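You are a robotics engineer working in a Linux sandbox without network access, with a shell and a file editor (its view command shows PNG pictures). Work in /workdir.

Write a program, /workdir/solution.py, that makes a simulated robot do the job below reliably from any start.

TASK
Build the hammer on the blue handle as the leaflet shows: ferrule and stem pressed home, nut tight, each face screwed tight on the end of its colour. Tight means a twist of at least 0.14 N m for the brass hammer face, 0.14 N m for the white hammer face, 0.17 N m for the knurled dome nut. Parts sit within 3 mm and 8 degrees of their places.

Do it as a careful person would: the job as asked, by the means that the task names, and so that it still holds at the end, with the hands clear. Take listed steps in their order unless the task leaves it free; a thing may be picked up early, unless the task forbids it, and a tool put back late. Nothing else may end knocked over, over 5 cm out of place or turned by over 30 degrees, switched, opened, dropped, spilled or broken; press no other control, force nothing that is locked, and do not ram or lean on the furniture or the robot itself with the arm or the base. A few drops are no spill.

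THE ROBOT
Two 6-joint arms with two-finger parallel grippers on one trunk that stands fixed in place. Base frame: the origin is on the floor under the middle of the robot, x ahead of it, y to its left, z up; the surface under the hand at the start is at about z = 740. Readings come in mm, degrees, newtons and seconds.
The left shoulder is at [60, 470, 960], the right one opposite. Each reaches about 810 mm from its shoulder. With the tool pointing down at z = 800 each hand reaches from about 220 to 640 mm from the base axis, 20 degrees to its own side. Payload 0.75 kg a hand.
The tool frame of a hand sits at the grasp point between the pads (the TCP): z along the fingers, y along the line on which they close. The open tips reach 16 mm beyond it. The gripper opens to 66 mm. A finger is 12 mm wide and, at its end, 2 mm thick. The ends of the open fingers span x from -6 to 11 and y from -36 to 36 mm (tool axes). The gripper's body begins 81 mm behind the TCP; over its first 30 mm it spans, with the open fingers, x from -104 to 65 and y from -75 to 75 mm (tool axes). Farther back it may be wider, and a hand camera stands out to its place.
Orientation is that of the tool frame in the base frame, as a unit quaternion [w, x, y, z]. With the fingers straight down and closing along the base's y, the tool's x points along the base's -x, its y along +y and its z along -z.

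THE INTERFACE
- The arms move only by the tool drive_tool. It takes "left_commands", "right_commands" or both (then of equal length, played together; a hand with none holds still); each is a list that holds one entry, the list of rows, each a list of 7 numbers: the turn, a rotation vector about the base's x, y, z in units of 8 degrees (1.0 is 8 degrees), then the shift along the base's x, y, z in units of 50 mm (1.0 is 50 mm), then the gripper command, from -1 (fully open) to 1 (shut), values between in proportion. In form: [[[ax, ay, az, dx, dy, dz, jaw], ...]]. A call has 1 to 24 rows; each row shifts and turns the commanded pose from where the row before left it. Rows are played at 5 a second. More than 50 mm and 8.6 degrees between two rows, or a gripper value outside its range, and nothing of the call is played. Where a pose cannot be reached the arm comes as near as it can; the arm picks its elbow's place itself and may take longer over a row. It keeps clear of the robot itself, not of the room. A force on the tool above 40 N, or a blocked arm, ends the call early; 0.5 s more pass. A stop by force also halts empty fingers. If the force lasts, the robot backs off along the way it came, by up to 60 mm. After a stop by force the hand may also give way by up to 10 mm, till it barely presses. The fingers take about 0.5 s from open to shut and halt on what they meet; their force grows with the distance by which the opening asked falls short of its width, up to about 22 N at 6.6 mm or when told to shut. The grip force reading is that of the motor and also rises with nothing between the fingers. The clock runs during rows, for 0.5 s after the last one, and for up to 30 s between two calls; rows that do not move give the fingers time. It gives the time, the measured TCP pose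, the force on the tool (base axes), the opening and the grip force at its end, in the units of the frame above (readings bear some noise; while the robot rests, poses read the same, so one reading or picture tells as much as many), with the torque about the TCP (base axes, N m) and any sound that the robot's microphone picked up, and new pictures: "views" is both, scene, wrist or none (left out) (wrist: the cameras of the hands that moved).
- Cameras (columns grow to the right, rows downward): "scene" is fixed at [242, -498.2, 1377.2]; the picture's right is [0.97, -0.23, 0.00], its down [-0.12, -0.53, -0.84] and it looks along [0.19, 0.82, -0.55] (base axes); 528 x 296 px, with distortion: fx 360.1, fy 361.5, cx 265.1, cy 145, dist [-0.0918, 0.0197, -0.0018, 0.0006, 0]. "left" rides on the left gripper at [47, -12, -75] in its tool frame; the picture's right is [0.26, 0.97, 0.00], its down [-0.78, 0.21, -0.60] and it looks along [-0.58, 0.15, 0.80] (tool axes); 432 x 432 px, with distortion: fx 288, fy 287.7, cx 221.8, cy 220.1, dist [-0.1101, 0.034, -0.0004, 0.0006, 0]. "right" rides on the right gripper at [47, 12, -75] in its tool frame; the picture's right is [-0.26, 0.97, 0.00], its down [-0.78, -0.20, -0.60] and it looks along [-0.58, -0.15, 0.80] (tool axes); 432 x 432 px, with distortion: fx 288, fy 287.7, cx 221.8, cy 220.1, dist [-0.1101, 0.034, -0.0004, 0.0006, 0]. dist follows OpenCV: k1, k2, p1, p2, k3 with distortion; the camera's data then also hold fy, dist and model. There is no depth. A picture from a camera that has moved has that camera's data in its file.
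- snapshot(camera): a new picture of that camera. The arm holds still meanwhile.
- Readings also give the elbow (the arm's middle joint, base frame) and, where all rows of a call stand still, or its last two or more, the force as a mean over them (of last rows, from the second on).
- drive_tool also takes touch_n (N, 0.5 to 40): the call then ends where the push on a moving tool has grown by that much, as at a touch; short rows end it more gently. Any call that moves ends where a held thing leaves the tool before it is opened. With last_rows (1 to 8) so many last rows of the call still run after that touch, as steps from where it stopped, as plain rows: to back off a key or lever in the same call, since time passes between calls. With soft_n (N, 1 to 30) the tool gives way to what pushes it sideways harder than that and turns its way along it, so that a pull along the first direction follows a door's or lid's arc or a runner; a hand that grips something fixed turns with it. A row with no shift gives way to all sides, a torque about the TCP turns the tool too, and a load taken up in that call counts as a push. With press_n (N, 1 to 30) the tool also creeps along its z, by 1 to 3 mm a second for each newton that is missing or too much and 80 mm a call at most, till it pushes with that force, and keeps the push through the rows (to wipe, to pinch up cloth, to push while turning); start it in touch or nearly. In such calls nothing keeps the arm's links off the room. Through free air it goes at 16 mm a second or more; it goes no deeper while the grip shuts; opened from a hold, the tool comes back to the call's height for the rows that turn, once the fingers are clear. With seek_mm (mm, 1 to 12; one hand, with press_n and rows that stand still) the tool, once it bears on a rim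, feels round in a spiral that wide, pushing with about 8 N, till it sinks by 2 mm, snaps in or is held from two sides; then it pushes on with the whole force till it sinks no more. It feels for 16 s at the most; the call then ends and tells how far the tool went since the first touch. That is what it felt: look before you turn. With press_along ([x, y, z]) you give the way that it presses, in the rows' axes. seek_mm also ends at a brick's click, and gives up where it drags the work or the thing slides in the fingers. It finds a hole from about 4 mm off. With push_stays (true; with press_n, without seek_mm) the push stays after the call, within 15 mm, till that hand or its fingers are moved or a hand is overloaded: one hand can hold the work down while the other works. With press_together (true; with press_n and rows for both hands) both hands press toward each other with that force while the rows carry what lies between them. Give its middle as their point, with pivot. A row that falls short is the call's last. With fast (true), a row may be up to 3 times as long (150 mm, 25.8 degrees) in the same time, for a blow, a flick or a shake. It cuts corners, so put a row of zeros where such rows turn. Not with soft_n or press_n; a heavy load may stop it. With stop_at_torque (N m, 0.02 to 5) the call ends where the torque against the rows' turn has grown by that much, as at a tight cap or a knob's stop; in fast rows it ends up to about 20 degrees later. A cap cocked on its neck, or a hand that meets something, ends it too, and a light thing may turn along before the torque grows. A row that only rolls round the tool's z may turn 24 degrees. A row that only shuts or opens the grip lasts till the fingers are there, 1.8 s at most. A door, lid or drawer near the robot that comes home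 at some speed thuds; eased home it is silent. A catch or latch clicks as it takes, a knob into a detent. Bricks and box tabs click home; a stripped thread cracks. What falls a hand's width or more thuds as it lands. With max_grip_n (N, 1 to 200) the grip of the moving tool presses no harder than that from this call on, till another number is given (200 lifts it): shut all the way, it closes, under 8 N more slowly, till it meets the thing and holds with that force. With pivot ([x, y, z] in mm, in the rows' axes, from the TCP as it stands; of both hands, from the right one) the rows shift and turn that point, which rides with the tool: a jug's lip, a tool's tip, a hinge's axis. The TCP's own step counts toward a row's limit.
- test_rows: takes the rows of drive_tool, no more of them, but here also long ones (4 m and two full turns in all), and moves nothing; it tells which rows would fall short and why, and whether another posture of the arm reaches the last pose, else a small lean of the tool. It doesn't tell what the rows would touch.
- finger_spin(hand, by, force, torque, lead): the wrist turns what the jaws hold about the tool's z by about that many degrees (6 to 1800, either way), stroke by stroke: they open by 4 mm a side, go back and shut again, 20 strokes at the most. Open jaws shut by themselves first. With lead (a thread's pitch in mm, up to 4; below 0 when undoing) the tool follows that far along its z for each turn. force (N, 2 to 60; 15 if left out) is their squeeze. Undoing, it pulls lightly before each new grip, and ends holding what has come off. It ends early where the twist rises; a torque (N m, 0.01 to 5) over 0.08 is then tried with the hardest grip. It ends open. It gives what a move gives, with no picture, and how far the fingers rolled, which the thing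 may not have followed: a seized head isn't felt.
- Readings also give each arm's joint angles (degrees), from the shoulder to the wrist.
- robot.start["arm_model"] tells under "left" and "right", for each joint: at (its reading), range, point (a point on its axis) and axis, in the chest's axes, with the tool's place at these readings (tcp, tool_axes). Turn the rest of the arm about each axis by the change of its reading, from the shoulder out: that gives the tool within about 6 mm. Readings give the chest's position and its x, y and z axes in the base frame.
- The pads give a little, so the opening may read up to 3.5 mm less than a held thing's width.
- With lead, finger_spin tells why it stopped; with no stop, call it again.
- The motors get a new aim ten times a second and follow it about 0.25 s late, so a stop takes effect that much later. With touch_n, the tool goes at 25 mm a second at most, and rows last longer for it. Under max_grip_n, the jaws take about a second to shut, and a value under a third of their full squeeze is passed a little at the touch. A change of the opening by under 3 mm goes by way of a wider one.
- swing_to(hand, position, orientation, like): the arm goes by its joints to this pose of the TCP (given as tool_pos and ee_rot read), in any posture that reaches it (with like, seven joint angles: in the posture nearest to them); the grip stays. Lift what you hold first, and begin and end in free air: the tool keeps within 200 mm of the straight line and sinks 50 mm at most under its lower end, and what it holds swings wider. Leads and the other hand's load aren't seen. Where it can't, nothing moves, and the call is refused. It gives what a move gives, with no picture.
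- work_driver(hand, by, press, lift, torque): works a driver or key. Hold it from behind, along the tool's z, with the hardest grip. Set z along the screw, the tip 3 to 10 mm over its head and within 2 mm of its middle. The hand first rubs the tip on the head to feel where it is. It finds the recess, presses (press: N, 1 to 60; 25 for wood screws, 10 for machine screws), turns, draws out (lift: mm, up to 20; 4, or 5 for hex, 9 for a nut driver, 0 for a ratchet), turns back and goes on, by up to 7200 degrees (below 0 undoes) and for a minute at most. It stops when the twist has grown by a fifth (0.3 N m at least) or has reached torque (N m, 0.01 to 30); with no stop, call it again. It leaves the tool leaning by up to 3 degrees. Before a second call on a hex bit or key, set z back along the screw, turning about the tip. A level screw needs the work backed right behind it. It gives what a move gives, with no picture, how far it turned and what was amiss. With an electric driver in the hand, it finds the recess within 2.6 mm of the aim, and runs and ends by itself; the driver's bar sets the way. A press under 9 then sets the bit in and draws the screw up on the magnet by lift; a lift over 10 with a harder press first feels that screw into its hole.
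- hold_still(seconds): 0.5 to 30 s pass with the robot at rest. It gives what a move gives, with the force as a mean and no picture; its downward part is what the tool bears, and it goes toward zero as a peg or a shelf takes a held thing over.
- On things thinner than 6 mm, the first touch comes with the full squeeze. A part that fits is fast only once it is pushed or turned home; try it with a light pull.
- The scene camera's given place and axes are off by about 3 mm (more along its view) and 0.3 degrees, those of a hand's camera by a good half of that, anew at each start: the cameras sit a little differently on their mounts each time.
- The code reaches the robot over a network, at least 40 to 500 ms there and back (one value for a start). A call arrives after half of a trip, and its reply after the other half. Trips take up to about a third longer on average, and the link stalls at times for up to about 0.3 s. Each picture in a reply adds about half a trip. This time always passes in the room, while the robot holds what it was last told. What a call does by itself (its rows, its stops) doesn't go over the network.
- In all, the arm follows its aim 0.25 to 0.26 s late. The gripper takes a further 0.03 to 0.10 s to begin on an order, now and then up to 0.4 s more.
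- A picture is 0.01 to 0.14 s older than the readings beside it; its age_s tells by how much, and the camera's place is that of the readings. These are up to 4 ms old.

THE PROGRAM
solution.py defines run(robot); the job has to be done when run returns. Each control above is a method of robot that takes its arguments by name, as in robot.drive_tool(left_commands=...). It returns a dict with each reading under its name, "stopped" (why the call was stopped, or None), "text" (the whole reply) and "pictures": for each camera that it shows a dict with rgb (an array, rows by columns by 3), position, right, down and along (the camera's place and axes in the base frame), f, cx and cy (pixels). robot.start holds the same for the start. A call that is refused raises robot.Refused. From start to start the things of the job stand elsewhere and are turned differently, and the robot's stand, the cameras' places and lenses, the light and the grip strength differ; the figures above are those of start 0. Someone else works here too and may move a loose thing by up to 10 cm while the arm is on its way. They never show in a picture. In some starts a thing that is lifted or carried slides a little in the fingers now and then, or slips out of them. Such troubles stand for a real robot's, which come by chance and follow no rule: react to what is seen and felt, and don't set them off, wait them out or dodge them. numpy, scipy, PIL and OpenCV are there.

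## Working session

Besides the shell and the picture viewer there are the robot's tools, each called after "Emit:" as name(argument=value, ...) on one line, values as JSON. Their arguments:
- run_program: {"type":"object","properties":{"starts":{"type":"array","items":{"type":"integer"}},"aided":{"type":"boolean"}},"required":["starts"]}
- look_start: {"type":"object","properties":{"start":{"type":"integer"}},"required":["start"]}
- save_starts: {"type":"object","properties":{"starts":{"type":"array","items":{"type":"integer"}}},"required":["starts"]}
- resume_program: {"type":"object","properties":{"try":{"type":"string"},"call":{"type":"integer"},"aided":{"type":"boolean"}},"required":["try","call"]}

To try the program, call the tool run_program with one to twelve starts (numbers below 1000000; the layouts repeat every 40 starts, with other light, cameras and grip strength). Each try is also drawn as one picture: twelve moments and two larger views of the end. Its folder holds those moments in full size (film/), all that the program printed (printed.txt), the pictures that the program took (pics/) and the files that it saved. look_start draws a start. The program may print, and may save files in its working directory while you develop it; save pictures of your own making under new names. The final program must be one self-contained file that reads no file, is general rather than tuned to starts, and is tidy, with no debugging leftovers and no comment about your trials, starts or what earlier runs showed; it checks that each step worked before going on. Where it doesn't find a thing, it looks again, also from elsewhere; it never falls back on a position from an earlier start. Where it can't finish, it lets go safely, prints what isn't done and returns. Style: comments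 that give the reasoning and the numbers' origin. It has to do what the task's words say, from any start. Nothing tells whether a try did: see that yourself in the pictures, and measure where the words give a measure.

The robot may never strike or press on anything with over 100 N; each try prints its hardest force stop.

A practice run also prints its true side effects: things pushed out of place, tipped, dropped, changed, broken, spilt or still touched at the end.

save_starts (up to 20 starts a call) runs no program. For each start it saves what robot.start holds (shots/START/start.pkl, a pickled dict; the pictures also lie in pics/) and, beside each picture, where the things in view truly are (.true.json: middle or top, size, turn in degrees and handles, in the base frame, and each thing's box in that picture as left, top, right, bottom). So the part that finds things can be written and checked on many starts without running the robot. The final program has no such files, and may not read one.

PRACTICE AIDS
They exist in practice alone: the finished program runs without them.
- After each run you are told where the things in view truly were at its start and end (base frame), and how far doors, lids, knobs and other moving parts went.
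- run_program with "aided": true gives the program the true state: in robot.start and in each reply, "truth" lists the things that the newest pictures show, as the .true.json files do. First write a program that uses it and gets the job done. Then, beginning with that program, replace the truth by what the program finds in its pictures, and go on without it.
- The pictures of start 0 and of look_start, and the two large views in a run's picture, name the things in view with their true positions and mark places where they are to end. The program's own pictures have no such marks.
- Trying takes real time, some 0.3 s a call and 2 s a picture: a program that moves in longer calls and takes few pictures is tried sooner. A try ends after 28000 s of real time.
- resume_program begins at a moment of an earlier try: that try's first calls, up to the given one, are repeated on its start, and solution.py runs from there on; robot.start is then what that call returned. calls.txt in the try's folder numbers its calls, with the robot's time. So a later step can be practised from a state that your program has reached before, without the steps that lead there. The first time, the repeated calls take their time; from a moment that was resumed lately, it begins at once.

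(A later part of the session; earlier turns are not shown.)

View /workdir/v/a.png

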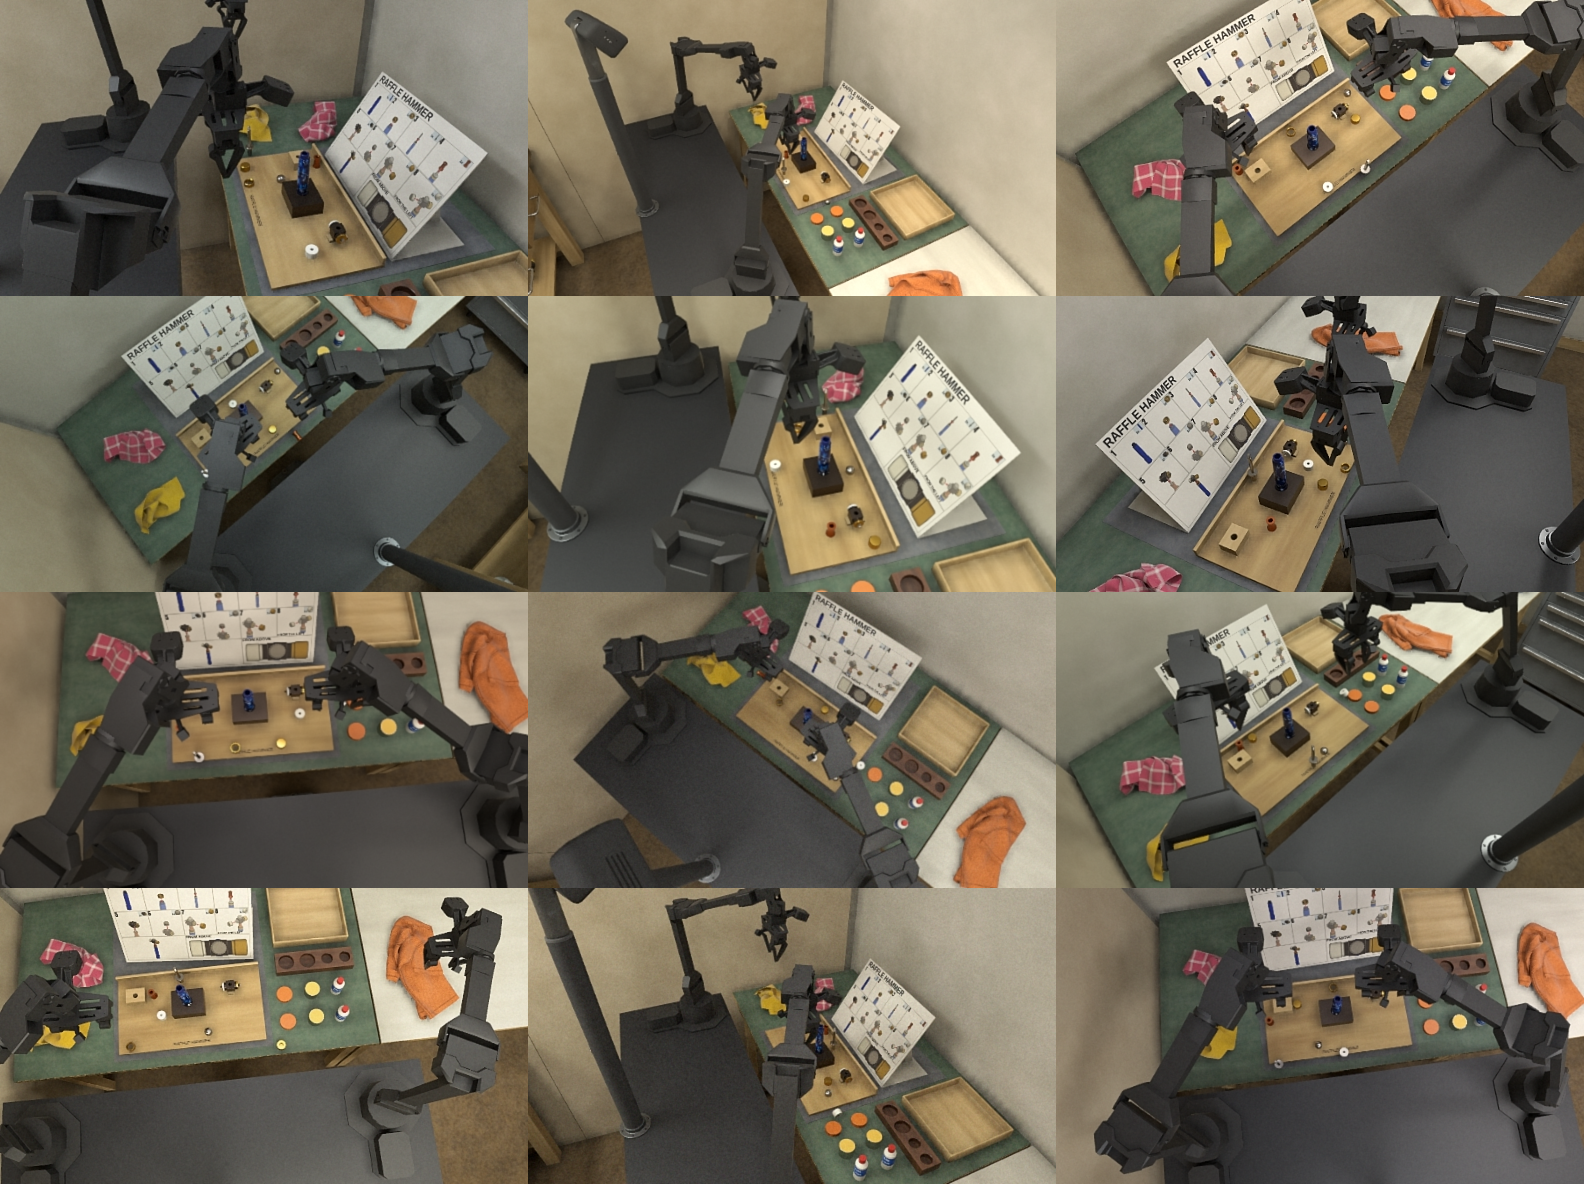

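```bash
cd /workdir; cat > solution.py <<'E'
import numpy as np, cv2, pickle
from scipy.spatial.transform import Rotation as Rot
def R_of(q): return Rot.from_quat([q[1],q[2],q[3],q[0]]).as_matrix()
DOWN=np.array([[-1,0,0],[0,1,0],[0,0,-1.]])
def rz(a): return Rot.from_euler('z',a,degrees=True).as_matrix()
def ry(a): return Rot.from_euler('y',a,degrees=True).as_matrix()
def run(robot):
    st=robot.start
    print([m for m in dir(robot) if not m.startswith('_')])
    def move(h,p,R,views='wrist',jaw=-1):
        nonlocal st
        p0=np.array(st[h+'_tool_pos']);R0=R_of(st[h+'_ee_rot'])
        d=np.array(p)-p0; w=np.degrees(Rot.from_matrix(R@R0.T).as_rotvec())
        n=int(max(np.linalg.norm(d)/40,np.linalg.norm(w)/7))+1
        rows=[[*map(float,w/n/8),*map(float,d/n/50),jaw]]*n+[[0,0,0,0,0,0,jaw]]*2
        st=robot.drive_tool(**{h+'_commands':[rows]},views=views)
        print('want',p,'got',st[h+'_tool_pos'],'roterr',np.degrees(Rot.from_matrix(R@R_of(st[h+'_ee_rot']).T).as_rotvec()).round(2),st['stopped'],st['time_s'])
        return st
    move('left',[300,450,1100],DOWN,'none')
    print(st['text']); print(st.keys())
    R=rz(15)@DOWN
    move('right',[480,100,1050],ry(-15)@R)
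    move('right',[560,60,1020],ry(-20)@R)
    move('right',[560,150,1020],ry(-20)@R)
    move('right',[580,60,960],ry(-20)@R)
    move('right',[590,50,900],ry(-10)@R)
    move('right',[500,20,860],R)
    move('right',[510,20,830],R)
    move('right',[445,-12,810],R)
    move('right',[400,-100,1050],R)
    move('right',[300,-300,1050],R,'both')
    R=rz(-15)@DOWN
    move('left',[560,250,1050],ry(-20)@R)
    move('left',[630,250,1030],ry(-25)@R)
    move('left',[630,150,1030],ry(-25)@R)
    move('left',[630,70,1030],ry(-25)@R)
    move('left',[610,260,980],ry(-25)@R)
    move('left',[610,260,930],ry(-25)@R)
    move('left',[600,260,890],ry(-20)@R)
    move('left',[560,296,830],R)
    move('left',[440,260,830],R)
    move('left',[350,280,810],R)
    move('left',[350,280,900],R)
    move('left',[340,416,890],ry(-15)@R)
    move('left',[340,416,980],ry(-15)@R)
    move('left',[430,155,960],ry(-10)@R)
    move('left',[470,155,950],R,'both')
    print(st['text'])
E
```

```text
(no output)
```

Emit:
run_program(starts=[0], aided=true)

```text
start 0: the program ran to its end; ended at 43 s after 26 calls; force stops 0; side effects: none; picture: runs/003_start0/film.png
truly, at the start (base frame, mm): copper neck sleeve middle [576.0, 296.0, 771.0], turned -90.0 degrees; black hammer head middle [527.0, 20.0, 775.0], turned 107.0 degrees; hammer ferrule middle [368.0, 256.0, 760.0], turned 151.0 degrees; steel hammer stem middle [400.0, 416.0, 792.0], turned 1.0 degrees; knurled dome nut middle [457.0, 253.0, 763.0], turned -106.0 degrees; brass hammer face middle [370.0, 327.0, 763.0], turned 31.0 degrees; white hammer face middle [455.0, -12.0, 763.0], turned -172.0 degrees; drilled hammer handle middle [485.0, 155.0, 833.0], turned -90.0 degrees; orange tin lid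 middle [400.0, -148.0, 747.0], turned -90.0 degrees; steel holding block middle [485.0, 155.0, 772.0], turned -90.0 degrees; hammer parts board middle [475.0, 155.0, 761.0], turned -90.0 degrees; orange tin lid middle [490.0, -148.0, 747.0], turned -90.0 degrees; small wax tin middle [400.0, -235.0, 758.0], turned -90.0 degrees; polish bottle middle [400.0, -315.0, 783.0], turned -90.0 degrees; yellow duster middle [442.0, 587.0, 761.0], its own corners [[488.0, 479.0, 741.0], [482.0, 558.0, 741.0], [391.0, 676.0, 743.0], [440.0, 496.0, 750.0]], 19% lying open
truly, at the end (base frame, mm): copper neck sleeve middle [576.0, 296.0, 771.0], turned -90.0 degrees; black hammer head middle [527.0, 20.0, 775.0], turned 107.0 degrees; knurled dome nut middle [457.0, 253.0, 763.0], turned -106.0 degrees; white hammer face middle [455.0, -12.0, 763.0], turned -172.0 degrees; drilled hammer handle middle [485.0, 155.0, 833.0], turned -90.0 degrees; steel holding block middle [485.0, 155.0, 772.0], turned -90.0 degrees; hammer parts board middle [475.0, 155.0, 761.0], turned -90.0 degrees; hammer leaflet middle [719.0, 146.0, 875.0], turned -90.0 degrees; polish bottle middle [400.0, -315.0, 783.0], turned -90.0 degrees; small wax tin middle [400.0, -235.0, 758.0], turned -90.0 degrees; polish bottle middle [490.0, -315.0, 783.0], turned -90.0 degrees; orange tin lid middle [400.0, -148.0, 747.0], turned -90.0 degrees; orange tin lid middle [490.0, -148.0, 747.0], turned -90.0 degrees; small wax tin middle [490.0, -235.0, 758.0], turned -90.0 degrees; brown polish stand middle [590.0, -256.0, 755.0], turned -90.0 degrees
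] got [326.6, 10.2, 1012.2] roterr [ 1.16  1.77 11.67] None 7.4
want [510, 20, 830] got [369.4, 6.3, 971.3] roterr [0.63 1.36 9.5 ] None 8.6
want [445, -12, 810] got [442.6, -14.8, 808.5] roterr [-0.42 -0.29 -0.4 ] None 10.7
want [400, -100, 1050] got [402.1, -94.8, 1040.6] roterr [ 0.63 -1.3  -0.17] None 13.3
want [300, -300, 1050] got [298.7, -301.0, 1062.3] roterr [-1.17  1.    0.3 ] None 15.7
want [560, 250, 1050] got [558.3, 251.3, 1043.6] roterr [-0.01 -0.02 -0.19] None 18.7
want [630, 250, 1030] got [628.6, 250.0, 1028.1] roterr [ 0.11 -0.23  0.56] None 20.3
want [630, 150, 1030] got [627.9, 205.1, 1032.7] roterr [-0.05  0.38  1.13] None 21.6
want [630, 70, 1030] got [627.3, 206.0, 1027.9] roterr [-0.28 -0.3   0.7 ] None 22.5
want [610, 260, 980] got [612.3, 253.8, 973.8] roterr [-0.1   0.19  0.17] None 24.3
want [610, 260, 930] got [607.3, 260.8, 928.9] roterr [-0.02 -0.29  0.06] None 25.9
want [600, 260, 890] got [600.7, 261.0, 900.1] roterr [ 0.29  1.   -0.47] None 27.3
want [560, 296, 830] got [555.2, 296.1, 830.0] roterr [ 0.18 -0.37 -0.41] None 29.2
want [440, 260, 830] got [443.8, 265.2, 826.5] roterr [-0.54 -0.62  0.06] None 31.2
want [350, 280, 810] got [351.7, 281.1, 816.5] roterr [-0.17  0.48 -0.18] None 32.9
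want [350, 280, 900] got [347.9, 280.3, 895.0] roterr [-0.16 -0.33 -0.52] None 34.7
want [340, 416, 890] got [341.4, 409.3, 894.6] roterr [0.53 0.46 0.86] None 36.6
want [340, 416, 980] got [337.8, 416.9, 976.9] roterr [ 0.27 -0.32  0.33] None 38.4
want [430, 155, 960] got [430.8, 161.4, 957.9] roterr [-0.8   0.64 -0.06] None 41.0
want [470, 155, 950] got [471.3, 149.5, 951.4] roterr [-0.34  0.04 -0.41] None 42.5
time_s: 42.5
left_tool_pos: [471.3, 149.5, 951.4]
left_ee_rot: [0.0, 0.127, 0.992, 0.003]
left_ft_force: [-12.1, 9.5, -3.5]
left_mean force: [-9.43, 6.86, -2.2]
left_torque: [-0.06, -0.17, 0.13]
left_gripper_width: 66.1
left_grasp_force: 0.1
left_joint angles: [38.0, 35.5, 0.0, 58.0, -0.2, 86.7, 23.4]
left_elbow: [236.3, 333.0, 1170.0]
right_tool_pos: [297.9, -302.4, 1062.0]
right_ee_rot: [0.01, -0.128, 0.992, 0.01]
right_ft_force: [2.0, 2.6, 1.3]
right_mean force: [2.29, 2.05, 0.66]
right_torque: [-0.01, -0.01, -0.08]
right_gripper_width: 66.1
right_grasp_force: 0.0
right_joint angles: [34.8, -13.9, 0.0, 104.6, 0.5, 87.8, 20.1]
right_elbow: [47.9, -478.0, 1266.1]
left joints allow a turn about the tool's z of: [190.0, -150.0]
chest position: [0.2, -0.0, 959.9]
chest axes: [[1.0, 0.0, 0.0], [0.0, 1.0, 0.0], [0.0, 0.0, 1.0]]
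```

```bash
cd /workdir/runs/003_start0; head -c 3000 printed.txt; cat calls.txt | cut -c1-250; ls . pics film
```

```text
['Refused', 'start']
want [300, 450, 1100] got [302.4, 447.7, 1102.3] roterr [-0.11 -0.23 -0.11] None 1.6
time_s: 1.6
left_tool_pos: [302.4, 447.7, 1102.3]
left_ee_rot: [-0.002, -0.001, 1.0, 0.001]
left_ft_force: [5.4, -1.8, 3.8]
left_mean force: [5.01, -1.6, 3.63]
left_torque: [0.04, 0.04, 0.11]
left_gripper_width: 66.1
left_grasp_force: 0.1
left_joint angles: [5.3, -21.2, 0.0, 103.4, -0.1, 98.1, 5.4]
left_elbow: [7.1, 475.0, 1260.9]
right_tool_pos: [287.1, 0.2, 1026.4]
right_ee_rot: [-0.005, -0.004, 1.0, -0.011]
right_ft_force: [2.3, 3.0, 1.8]
right_mean force: [1.68, 3.06, 1.89]
right_torque: [-0.05, 0.06, -0.01]
right_gripper_width: 66.1
right_grasp_force: 0.1
right_joint angles: [64.2, 39.1, 0.0, 37.2, 0.0, 105.1, 63.7]
right_elbow: [162.2, -257.9, 1155.0]
left joints allow a turn about the tool's z of: [180.0, -170.0]
chest position: [0.2, -0.0, 959.9]
chest axes: [[1.0, 0.0, 0.0], [0.0, 1.0, 0.0], [0.0, 0.0, 1.0]]
dict_keys(['stopped', 'text', 'time_s', 'left_tool_pos', 'left_ee_rot', 'left_ft_force', 'left_mean force', 'left_torque', 'left_gripper_width', 'left_grasp_force', 'left_joint angles', 'left_elbow', 'right_tool_pos', 'right_ee_rot', 'right_ft_force', 'right_mean force', 'right_torque', 'right_gripper_width', 'right_grasp_force', 'right_joint angles', 'right_elbow', "left joints allow a turn about the tool's z of", 'chest position', 'chest axes', 'truth', 'pictures'])
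want [480, 100, 1050] got [306.1, 10.6, 1030.6] roterr [ -0.82 -13.66  12.97] None 2.6
want [560, 60, 1020] got [307.3, 10.6, 1030.8] roterr [ -1.37 -18.53  12.72] None 3.6
want [560, 150, 1020] got [307.9, 10.4, 1029.9] roterr [ -1.35 -18.64  12.72] None 4.5
want [580, 60, 960] got [311.7, 10.2, 1028.5] roterr [ -1.29 -18.06  12.61] None 5.5
want [590, 50, 900] got [315.5, 9.9, 1025.7] roterr [-0.14 -8.1  12.06] None 6.5
want [500, 20, 860] got [326.6, 10.2, 1012.2] roterr [ 1.16  1.77 11.67] None 7.4
want [510, 20, 830] got [369.4, 6.3, 971.3] roterr [0.63 1.36 9.5 ] None 8.6
want [445, -12, 810] got [442.6, -14.8, 808.5] roterr [-0.42 -0.29 -0.4 ] None 10.7
want [400, -100, 1050] got [402.1, -94.8, 1040.6] roterr [ 0.63 -1.3  -0.17] None 13.3
want [300, -300, 1050] got [298.7, -301.0, 1062.3] roterr [-1.17  1.    0.3 ] None 15.7
want [560, 250, 1050] got [558.3, 251.3, 1043.6] roterr [-0.01 -0.02 -0.19] None 18.7
want [630, 250, 1030] got [628.6, 250.0, 1028.1] roterr [ 0.11 -0.23  0.56] None 20.3
want [630, 150, 1030] got [627.9, 205.1, 1032.7] roterr [-0.05  0.38  1.13] None 21.6
want [630, 70, 1030] got [627.3, 206.0, 1027.9] roterr [-0.28 -0.3   0.7 ] None 22.5
want [610, 260, 980] got [612.3, 253.8, 973.8] roterr [-0.1   0.19  0.17] None 24.3
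want [610, 260, 930] got [607.3, 260.8, 928.9] roterr [-0.02 -0.29  0.06] None 25.9
want [600, 260, 890] got [600.7, 261.0, 900.1] roterr [ 0.29  1.   -0.47] None 27.3
want [560, 296, 830] got [555.2, 296.1, 830.0] roterr [ 0.18 -0.37 -0.41] None 29.2
want [440, 260, 830] got [443.8, 265.2, 826.5] roterr [-0.54 -0.62  01 1.6 s drive_tool
2 2.6 s drive_tool
3 3.6 s drive_tool
4 4.5 s drive_tool
5 5.5 s drive_tool
6 6.5 s drive_tool
7 7.4 s drive_tool
8 8.6 s drive_tool
9 10.7 s drive_tool
10 13.3 s drive_tool
11 15.7 s drive_tool
12 18.7 s drive_tool
13 20.3 s drive_tool
14 21.6 s drive_tool
15 22.5 s drive_tool
16 24.3 s drive_tool
17 25.9 s drive_tool
18 27.3 s drive_tool
19 29.2 s drive_tool
20 31.2 s drive_tool
21 32.9 s drive_tool
22 34.7 s drive_tool
23 36.6 s drive_tool
24 38.4 s drive_tool
25 41.0 s drive_tool
26 42.5 s drive_tool
.:
calls.txt
film
film.png
pics
printed.txt
solution.py

film:
00_0s.png
01_5s.png
02_11s.png
03_11s.png
04_16s.png
05_22s.png
06_27s.png
07_33s.png
08_38s.png
09_38s.png
10_43s.png
11_43s.png

pics:
000_left.json
000_left.png
000_right.json
000_right.png
000_scene.json
000_scene.png
002_right.json
002_right.png
003_right.json
003_right.png
004_right.json
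004_right.png
005_right.json
005_right.png
007_right.json
007_right.png
008_right.json
008_right.png
009_right.json
009_right.png
010_right.json
010_right.png
012_right.json
012_right.png
013_right.json
013_right.png
013_scene.json
013_scene.png
014_left.json
014_left.png
015_left.json
015_left.png
016_left.json
016_left.png
018_left.json
018_left.png
019_left.json
019_left.png
020_left.json
020_left.png
021_left.json
021_left.png
023_left.json
023_left.png
024_left.json
024_left.png
025_left.json
025_left.png
027_left.json
027_left.png
028_left.json
028_left.png
029_left.json
029_left.png
031_left.json
031_left.png
032_left.json
032_left.png
032_scene.json
032_scene.png
```

View /workdir/runs/003_start0/film.png

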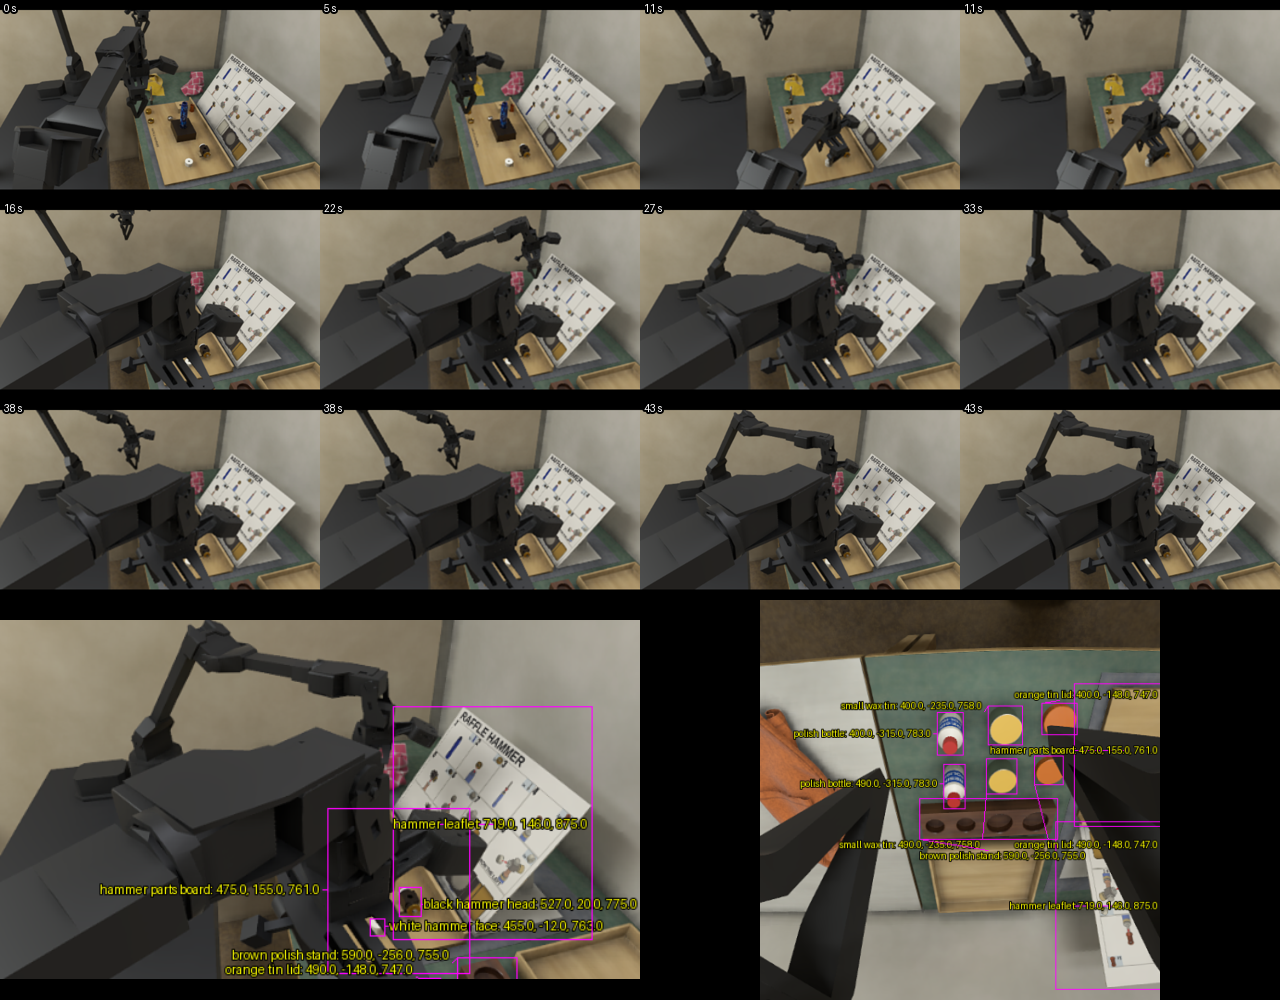

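```bash
cd /workdir; cat > mont.py <<'E'
import sys,cv2,numpy as np,os
def mont(files,out,cols=3,scale=1,rot=False):
    ims=[]
    for f in files:
        im=cv2.imread(f) if isinstance(f,str) else f
        if rot: im=im[::-1,::-1].copy()
        im=cv2.resize(im,None,fx=scale,fy=scale,interpolation=cv2.INTER_CUBIC if scale>1 else cv2.INTER_AREA)
        if isinstance(f,str): cv2.putText(im,os.path.basename(f)[:-4],(3,14),0,0.5,(0,255,0),1)
        ims.append(im)
    h=max(i.shape[0] for i in ims);w=max(i.shape[1] for i in ims)
    rows=-(-len(ims)//cols)
    o=np.zeros((rows*h,cols*w,3),np.uint8)
    for k,i in enumerate(ims): o[k//cols*h:k//cols*h+i.shape[0],k%cols*w:k%cols*w+i.shape[1]]=i
    cv2.imwrite(out,o)
if __name__=='__main__':
    mont(sys.argv[5:],sys.argv[1],int(sys.argv[2]),float(sys.argv[3]),int(sys.argv[4]))
E
P=runs/003_start0/pics; python3 mont.py v/a.png 2 2 1 $P/015_left.png $P/016_left.png $P/019_left.png $P/021_left.png
```

```text
(no output)
```

View /workdir/v/a.png

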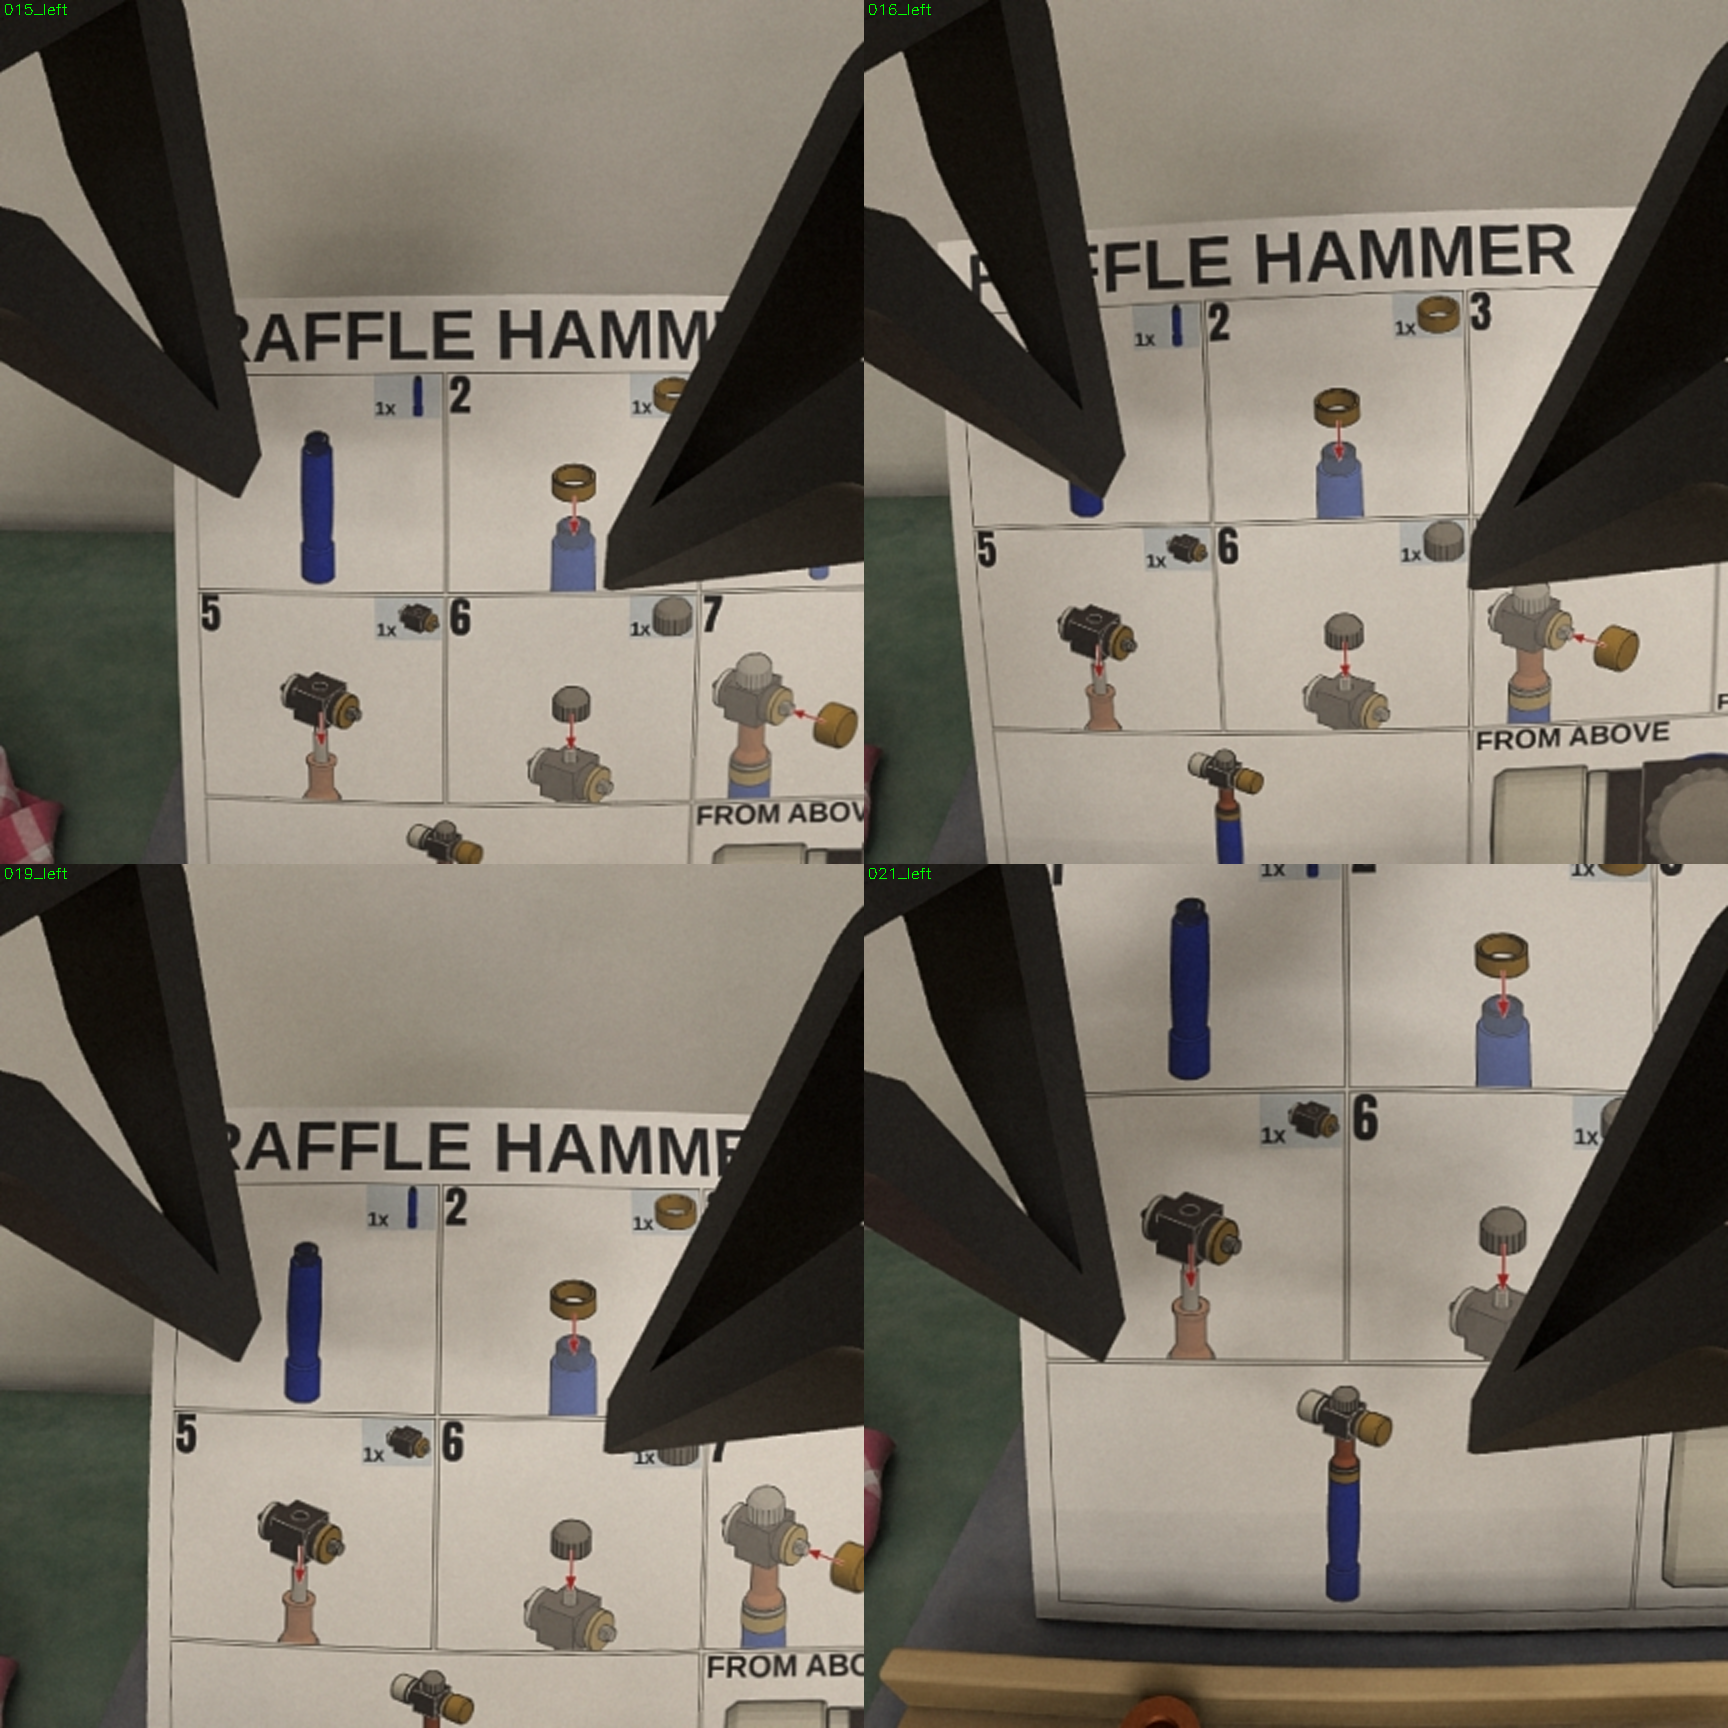

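```bash
cd /workdir; P=runs/003_start0/pics; python3 mont.py v/a.png 3 1.4 1 $P/009_right.png $P/010_right.png $P/012_right.png $P/023_left.png $P/024_left.png $P/025_left.png $P/028_left.png $P/031_left.png $P/032_left.png
```

```text
(no output)
```

View /workdir/v/a.png

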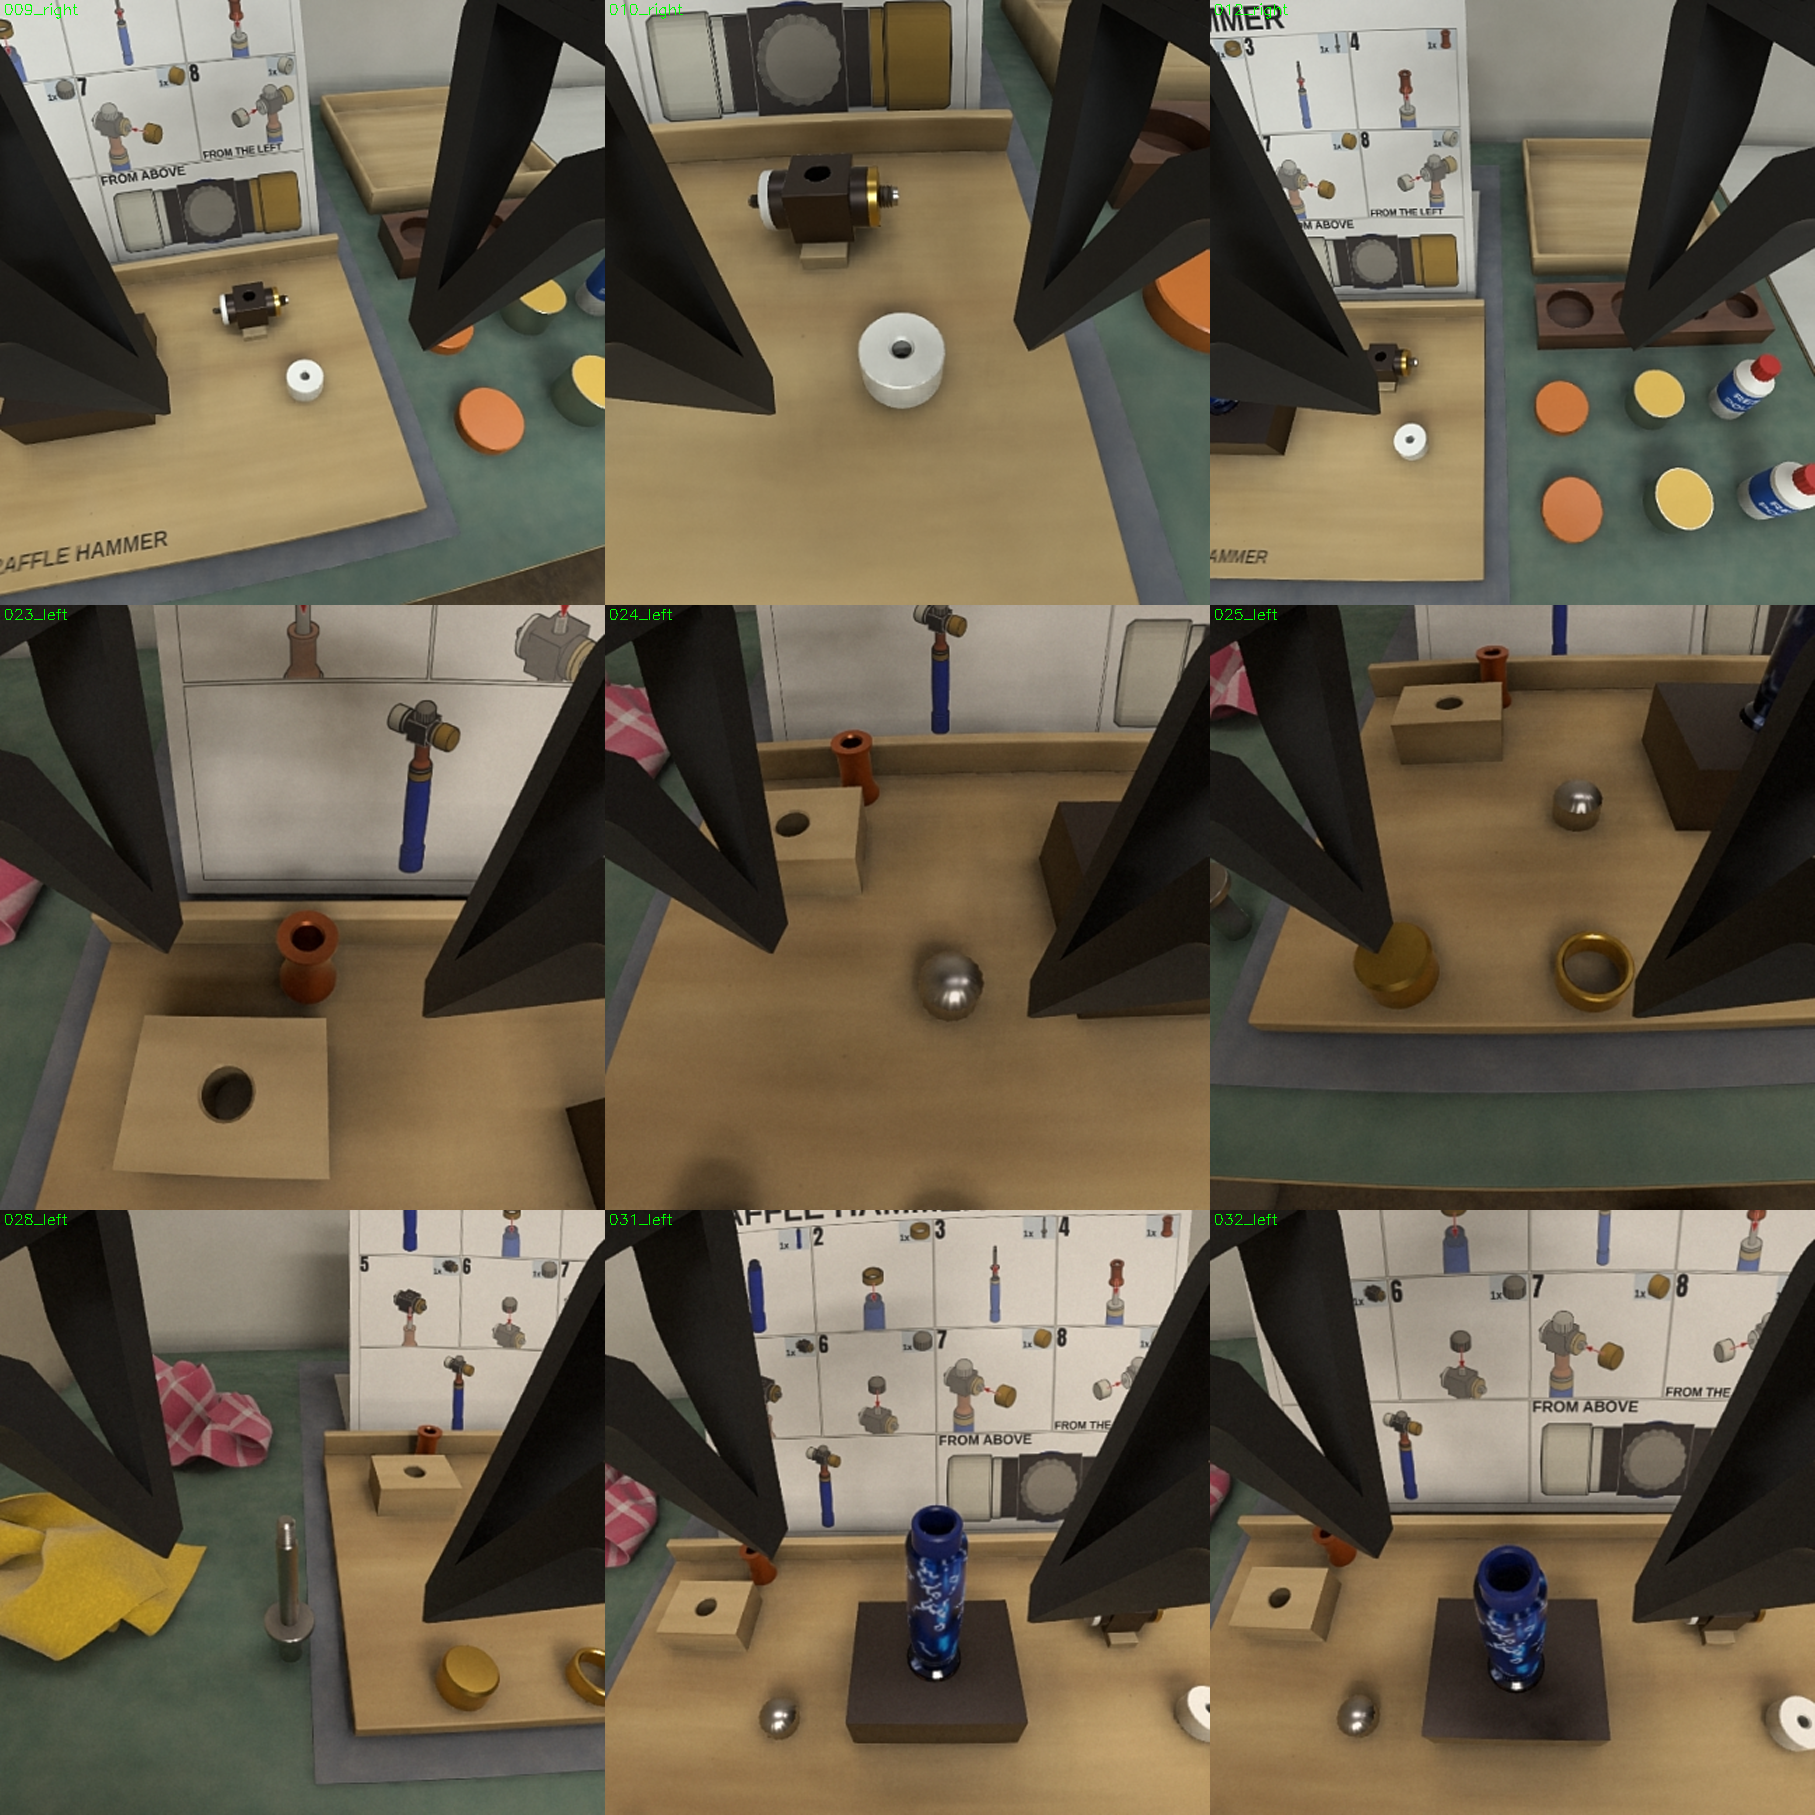

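```bash
cd /workdir; cat > /tmp/l.py <<'E'
import json,pickle,glob,numpy as np
from scipy.spatial.transform import Rotation as Rot
np.set_printoptions(precision=2,suppress=True,linewidth=200)
names={}
for s in range(40):
    d=pickle.load(open(f'shots/{s}/start.pkl','rb'))
    T={}
    for c in ['scene','right','left']:
        for t in json.load(open(f'shots/{s}/pics/000_{c}.true.json'))['things']:
            T[(t['name'],tuple(t['centre']))]=t
    H=[np.array(c) for (n,c) in T if 'handle' in n][0]*[1,1,0]
    for (n,c),t in T.items(): names.setdefault(n,[]).append([*(np.array(c)-H),*t.get('size',[0,0,0])])
    if s<8:
        for h in ['left','right']:
            p=d['pictures'][h]; q=d[h+'_ee_rot']; R=Rot.from_quat(q[1:]+q[:1]).as_matrix()
            print(s,h,d['arm_model'][h]['point'][1],p['f'],p['fy'],p['cx'],p['cy'],p['dist'],R.T@(p['position']-d[h+'_tool_pos']),R.T@p['along'],R.T@p['right'],p['rgb'].shape)
for n,v in names.items():
    v=np.array(v);print(n,len(v),v.min(0),v.max(0))
print(set(str(pickle.load(open(f'shots/{s}/start.pkl','rb'))['arm_model']['left']['point'][1]) for s in range(40)))
E
python3 /tmp/l.py
```

```text
0 left [60.0, 470.0, 0.0] 288.0 287.7 221.8 220.1 [-0.11  0.03 -0.    0.    0.  ] [ 47.86 -11.55 -75.12] [-0.58  0.15  0.8 ] [ 0.26  0.97 -0.  ] (432, 432, 3)
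0 right [60.0, -470.0, 0.0] 288.0 287.7 221.8 220.1 [-0.11  0.03 -0.    0.    0.  ] [ 47.34  12.72 -75.02] [-0.58 -0.15  0.8 ] [-0.25  0.97  0.  ] (432, 432, 3)
1 left [60.0, 470.0, 0.0] 288.0 287.7 221.8 220.1 [-0.11  0.03 -0.    0.    0.  ] [ 48.13 -11.4  -74.72] [-0.58  0.15  0.8 ] [0.26 0.97 0.  ] (432, 432, 3)
1 right [60.0, -470.0, 0.0] 288.0 287.7 221.8 220.1 [-0.11  0.03 -0.    0.    0.  ] [ 47.83  12.43 -74.98] [-0.58 -0.15  0.8 ] [-0.26  0.97 -0.  ] (432, 432, 3)
2 left [60.0, 470.0, 0.0] 288.0 287.7 221.8 220.1 [-0.11  0.03 -0.    0.    0.  ] [ 46.32 -13.19 -74.64] [-0.58  0.15  0.8 ] [0.25 0.97 0.  ] (432, 432, 3)
2 right [60.0, -470.0, 0.0] 288.0 287.7 221.8 220.1 [-0.11  0.03 -0.    0.    0.  ] [ 46.51  12.11 -75.04] [-0.58 -0.15  0.8 ] [-0.26  0.97  0.  ] (432, 432, 3)
3 left [60.0, 470.0, 0.0] 288.0 287.7 221.8 220.1 [-0.11  0.03 -0.    0.    0.  ] [ 46.55 -11.2  -74.94] [-0.58  0.15  0.8 ] [ 0.26  0.97 -0.  ] (432, 432, 3)
3 right [60.0, -470.0, 0.0] 288.0 287.7 221.8 220.1 [-0.11  0.03 -0.    0.    0.  ] [ 46.97  13.08 -75.11] [-0.58 -0.15  0.8 ] [-0.26  0.97 -0.  ] (432, 432, 3)
4 left [60.0, 470.0, 0.0] 288.0 287.7 221.8 220.1 [-0.11  0.03 -0.    0.    0.  ] [ 46.03 -12.49 -75.12] [-0.58  0.15  0.8 ] [ 0.26  0.97 -0.  ] (432, 432, 3)
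4 right [60.0, -470.0, 0.0] 288.0 287.7 221.8 220.1 [-0.11  0.03 -0.    0.    0.  ] [ 46.55  12.76 -75.2 ] [-0.58 -0.15  0.8 ] [-0.25  0.97 -0.  ] (432, 432, 3)
5 left [60.0, 470.0, 0.0] 288.0 287.7 221.8 220.1 [-0.11  0.03 -0.    0.    0.  ] [ 47.69 -13.79 -75.02] [-0.58  0.15  0.8 ] [ 0.26  0.97 -0.  ] (432, 432, 3)
5 right [60.0, -470.0, 0.0] 288.0 287.7 221.8 220.1 [-0.11  0.03 -0.    0.    0.  ] [ 47.15  11.69 -74.7 ] [-0.58 -0.15  0.8 ] [-0.26  0.97 -0.  ] (432, 432, 3)
6 left [60.0, 470.0, 0.0] 288.0 287.7 221.8 220.1 [-0.11  0.03 -0.    0.    0.  ] [ 46.08 -12.04 -75.2 ] [-0.58  0.15  0.8 ] [ 0.26  0.97 -0.  ] (432, 432, 3)
6 right [60.0, -470.0, 0.0] 288.0 287.7 221.8 220.1 [-0.11  0.03 -0.    0.    0.  ] [ 46.55  12.76 -75.02] [-0.58 -0.15  0.8 ] [-0.25  0.97 -0.  ] (432, 432, 3)
7 left [60.0, 470.0, 0.0] 288.0 287.7 221.8 220.1 [-0.11  0.03 -0.    0.    0.  ] [ 48.8  -12.24 -74.81] [-0.58  0.15  0.8 ] [ 0.26  0.97 -0.  ] (432, 432, 3)
7 right [60.0, -470.0, 0.0] 288.0 287.7 221.8 220.1 [-0.11  0.03 -0.    0.    0.  ] [ 47.65  12.72 -75.16] [-0.58 -0.15  0.8 ] [-0.26  0.97 -0.  ] (432, 432, 3)
copper neck sleeve 40 [-171. -223.  751.   22.   22.   34.] [126. 260. 771.  22.  22.  34.]
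black hammer head 40 [  42. -135.  775.   26.   28.   64.] [  42. -135.  775.   26.   28.   64.]
hammer ferrule 40 [-170. -139.  746.   28.   28.   12.] [ 90. 279. 760.  28.  28.  12.]
steel hammer stem 40 [-143. -149.  777.   27.   27.  104.] [166. 279. 806.  27.  27. 104.]
knurled dome nut 40 [-172. -281.  749.   24.   24.   18.] [ 92. 117. 763.  24.  24.  18.]
brass hammer face 40 [-176. -285.  749.   28.   28.   18.] [ 90. 172. 763.  28.  28.  18.]
white hammer face 40 [-131. -294.  749.   28.   28.   18.] [ 79.  98. 763.  28.  28.  18.]
drilled hammer handle 40 [  0.   0. 833.  30.  30. 147.] [  0.   0. 833.  30.  30. 147.]
orange tin lid 76 [-136. -317.  747.   52.   52.   14.] [  28. -299.  747.   52.   52.   14.]
steel holding block 40 [  0.   0. 772. 100.  80.  36.] [  0.   0. 772. 100.  80.  36.]
hammer parts board 40 [-10.   0. 761. 460. 250.  38.] [-10.   0. 761. 460. 250.  38.]
small wax tin 69 [ -85. -390.  758.   47.   47.   36.] [   5. -390.  758.   47.   47.   36.]
polish bottle 37 [ -85. -470.  783.   34.   34.   87.] [   5. -470.  783.   34.   34.   87.]
yellow duster 17 [-43. 432. 761.   0.   0.   0.] [-42. 432. 761.   0.   0.   0.]
pink cloth 2 [201. 379. 764.   0.   0.   0.] [201. 379. 764.   0.   0.   0.]
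hammer leaflet 12 [236. -17. 875. 420. 193. 265.] [274.  19. 875. 420. 193. 265.]
orange t-shirt 2 [  70. -749.  752.    0.    0.    0.] [  70. -749.  752.    0.    0.    0.]
brown polish stand 2 [ 105. -411.  755.  252.   66.   30.] [ 105. -411.  755.  252.   66.   30.]
{'[60.0, 470.0, 0.0]'}
```

```bash
cd /workdir; cat > /tmp/l.py <<'E'
import cv2,numpy as np
from mont import mont
o=[]
for h in ['left','right']:
    a=np.array([cv2.imread(f'shots/{s}/pics/000_{h}.png') for s in range(40)]).astype(float)
    o.append(np.clip((a.mean(0)/255)**0.6*255,0,255).astype(np.uint8))
mont(o,'v/a.png',2,2)
E
PYTHONPATH=. python3 /tmp/l.py
```

```text
Traceback (most recent call last):
  File "/tmp/l.py", line 1, in <module>
    import cv2,numpy as np
ModuleNotFoundError: No module named 'cv2'
```

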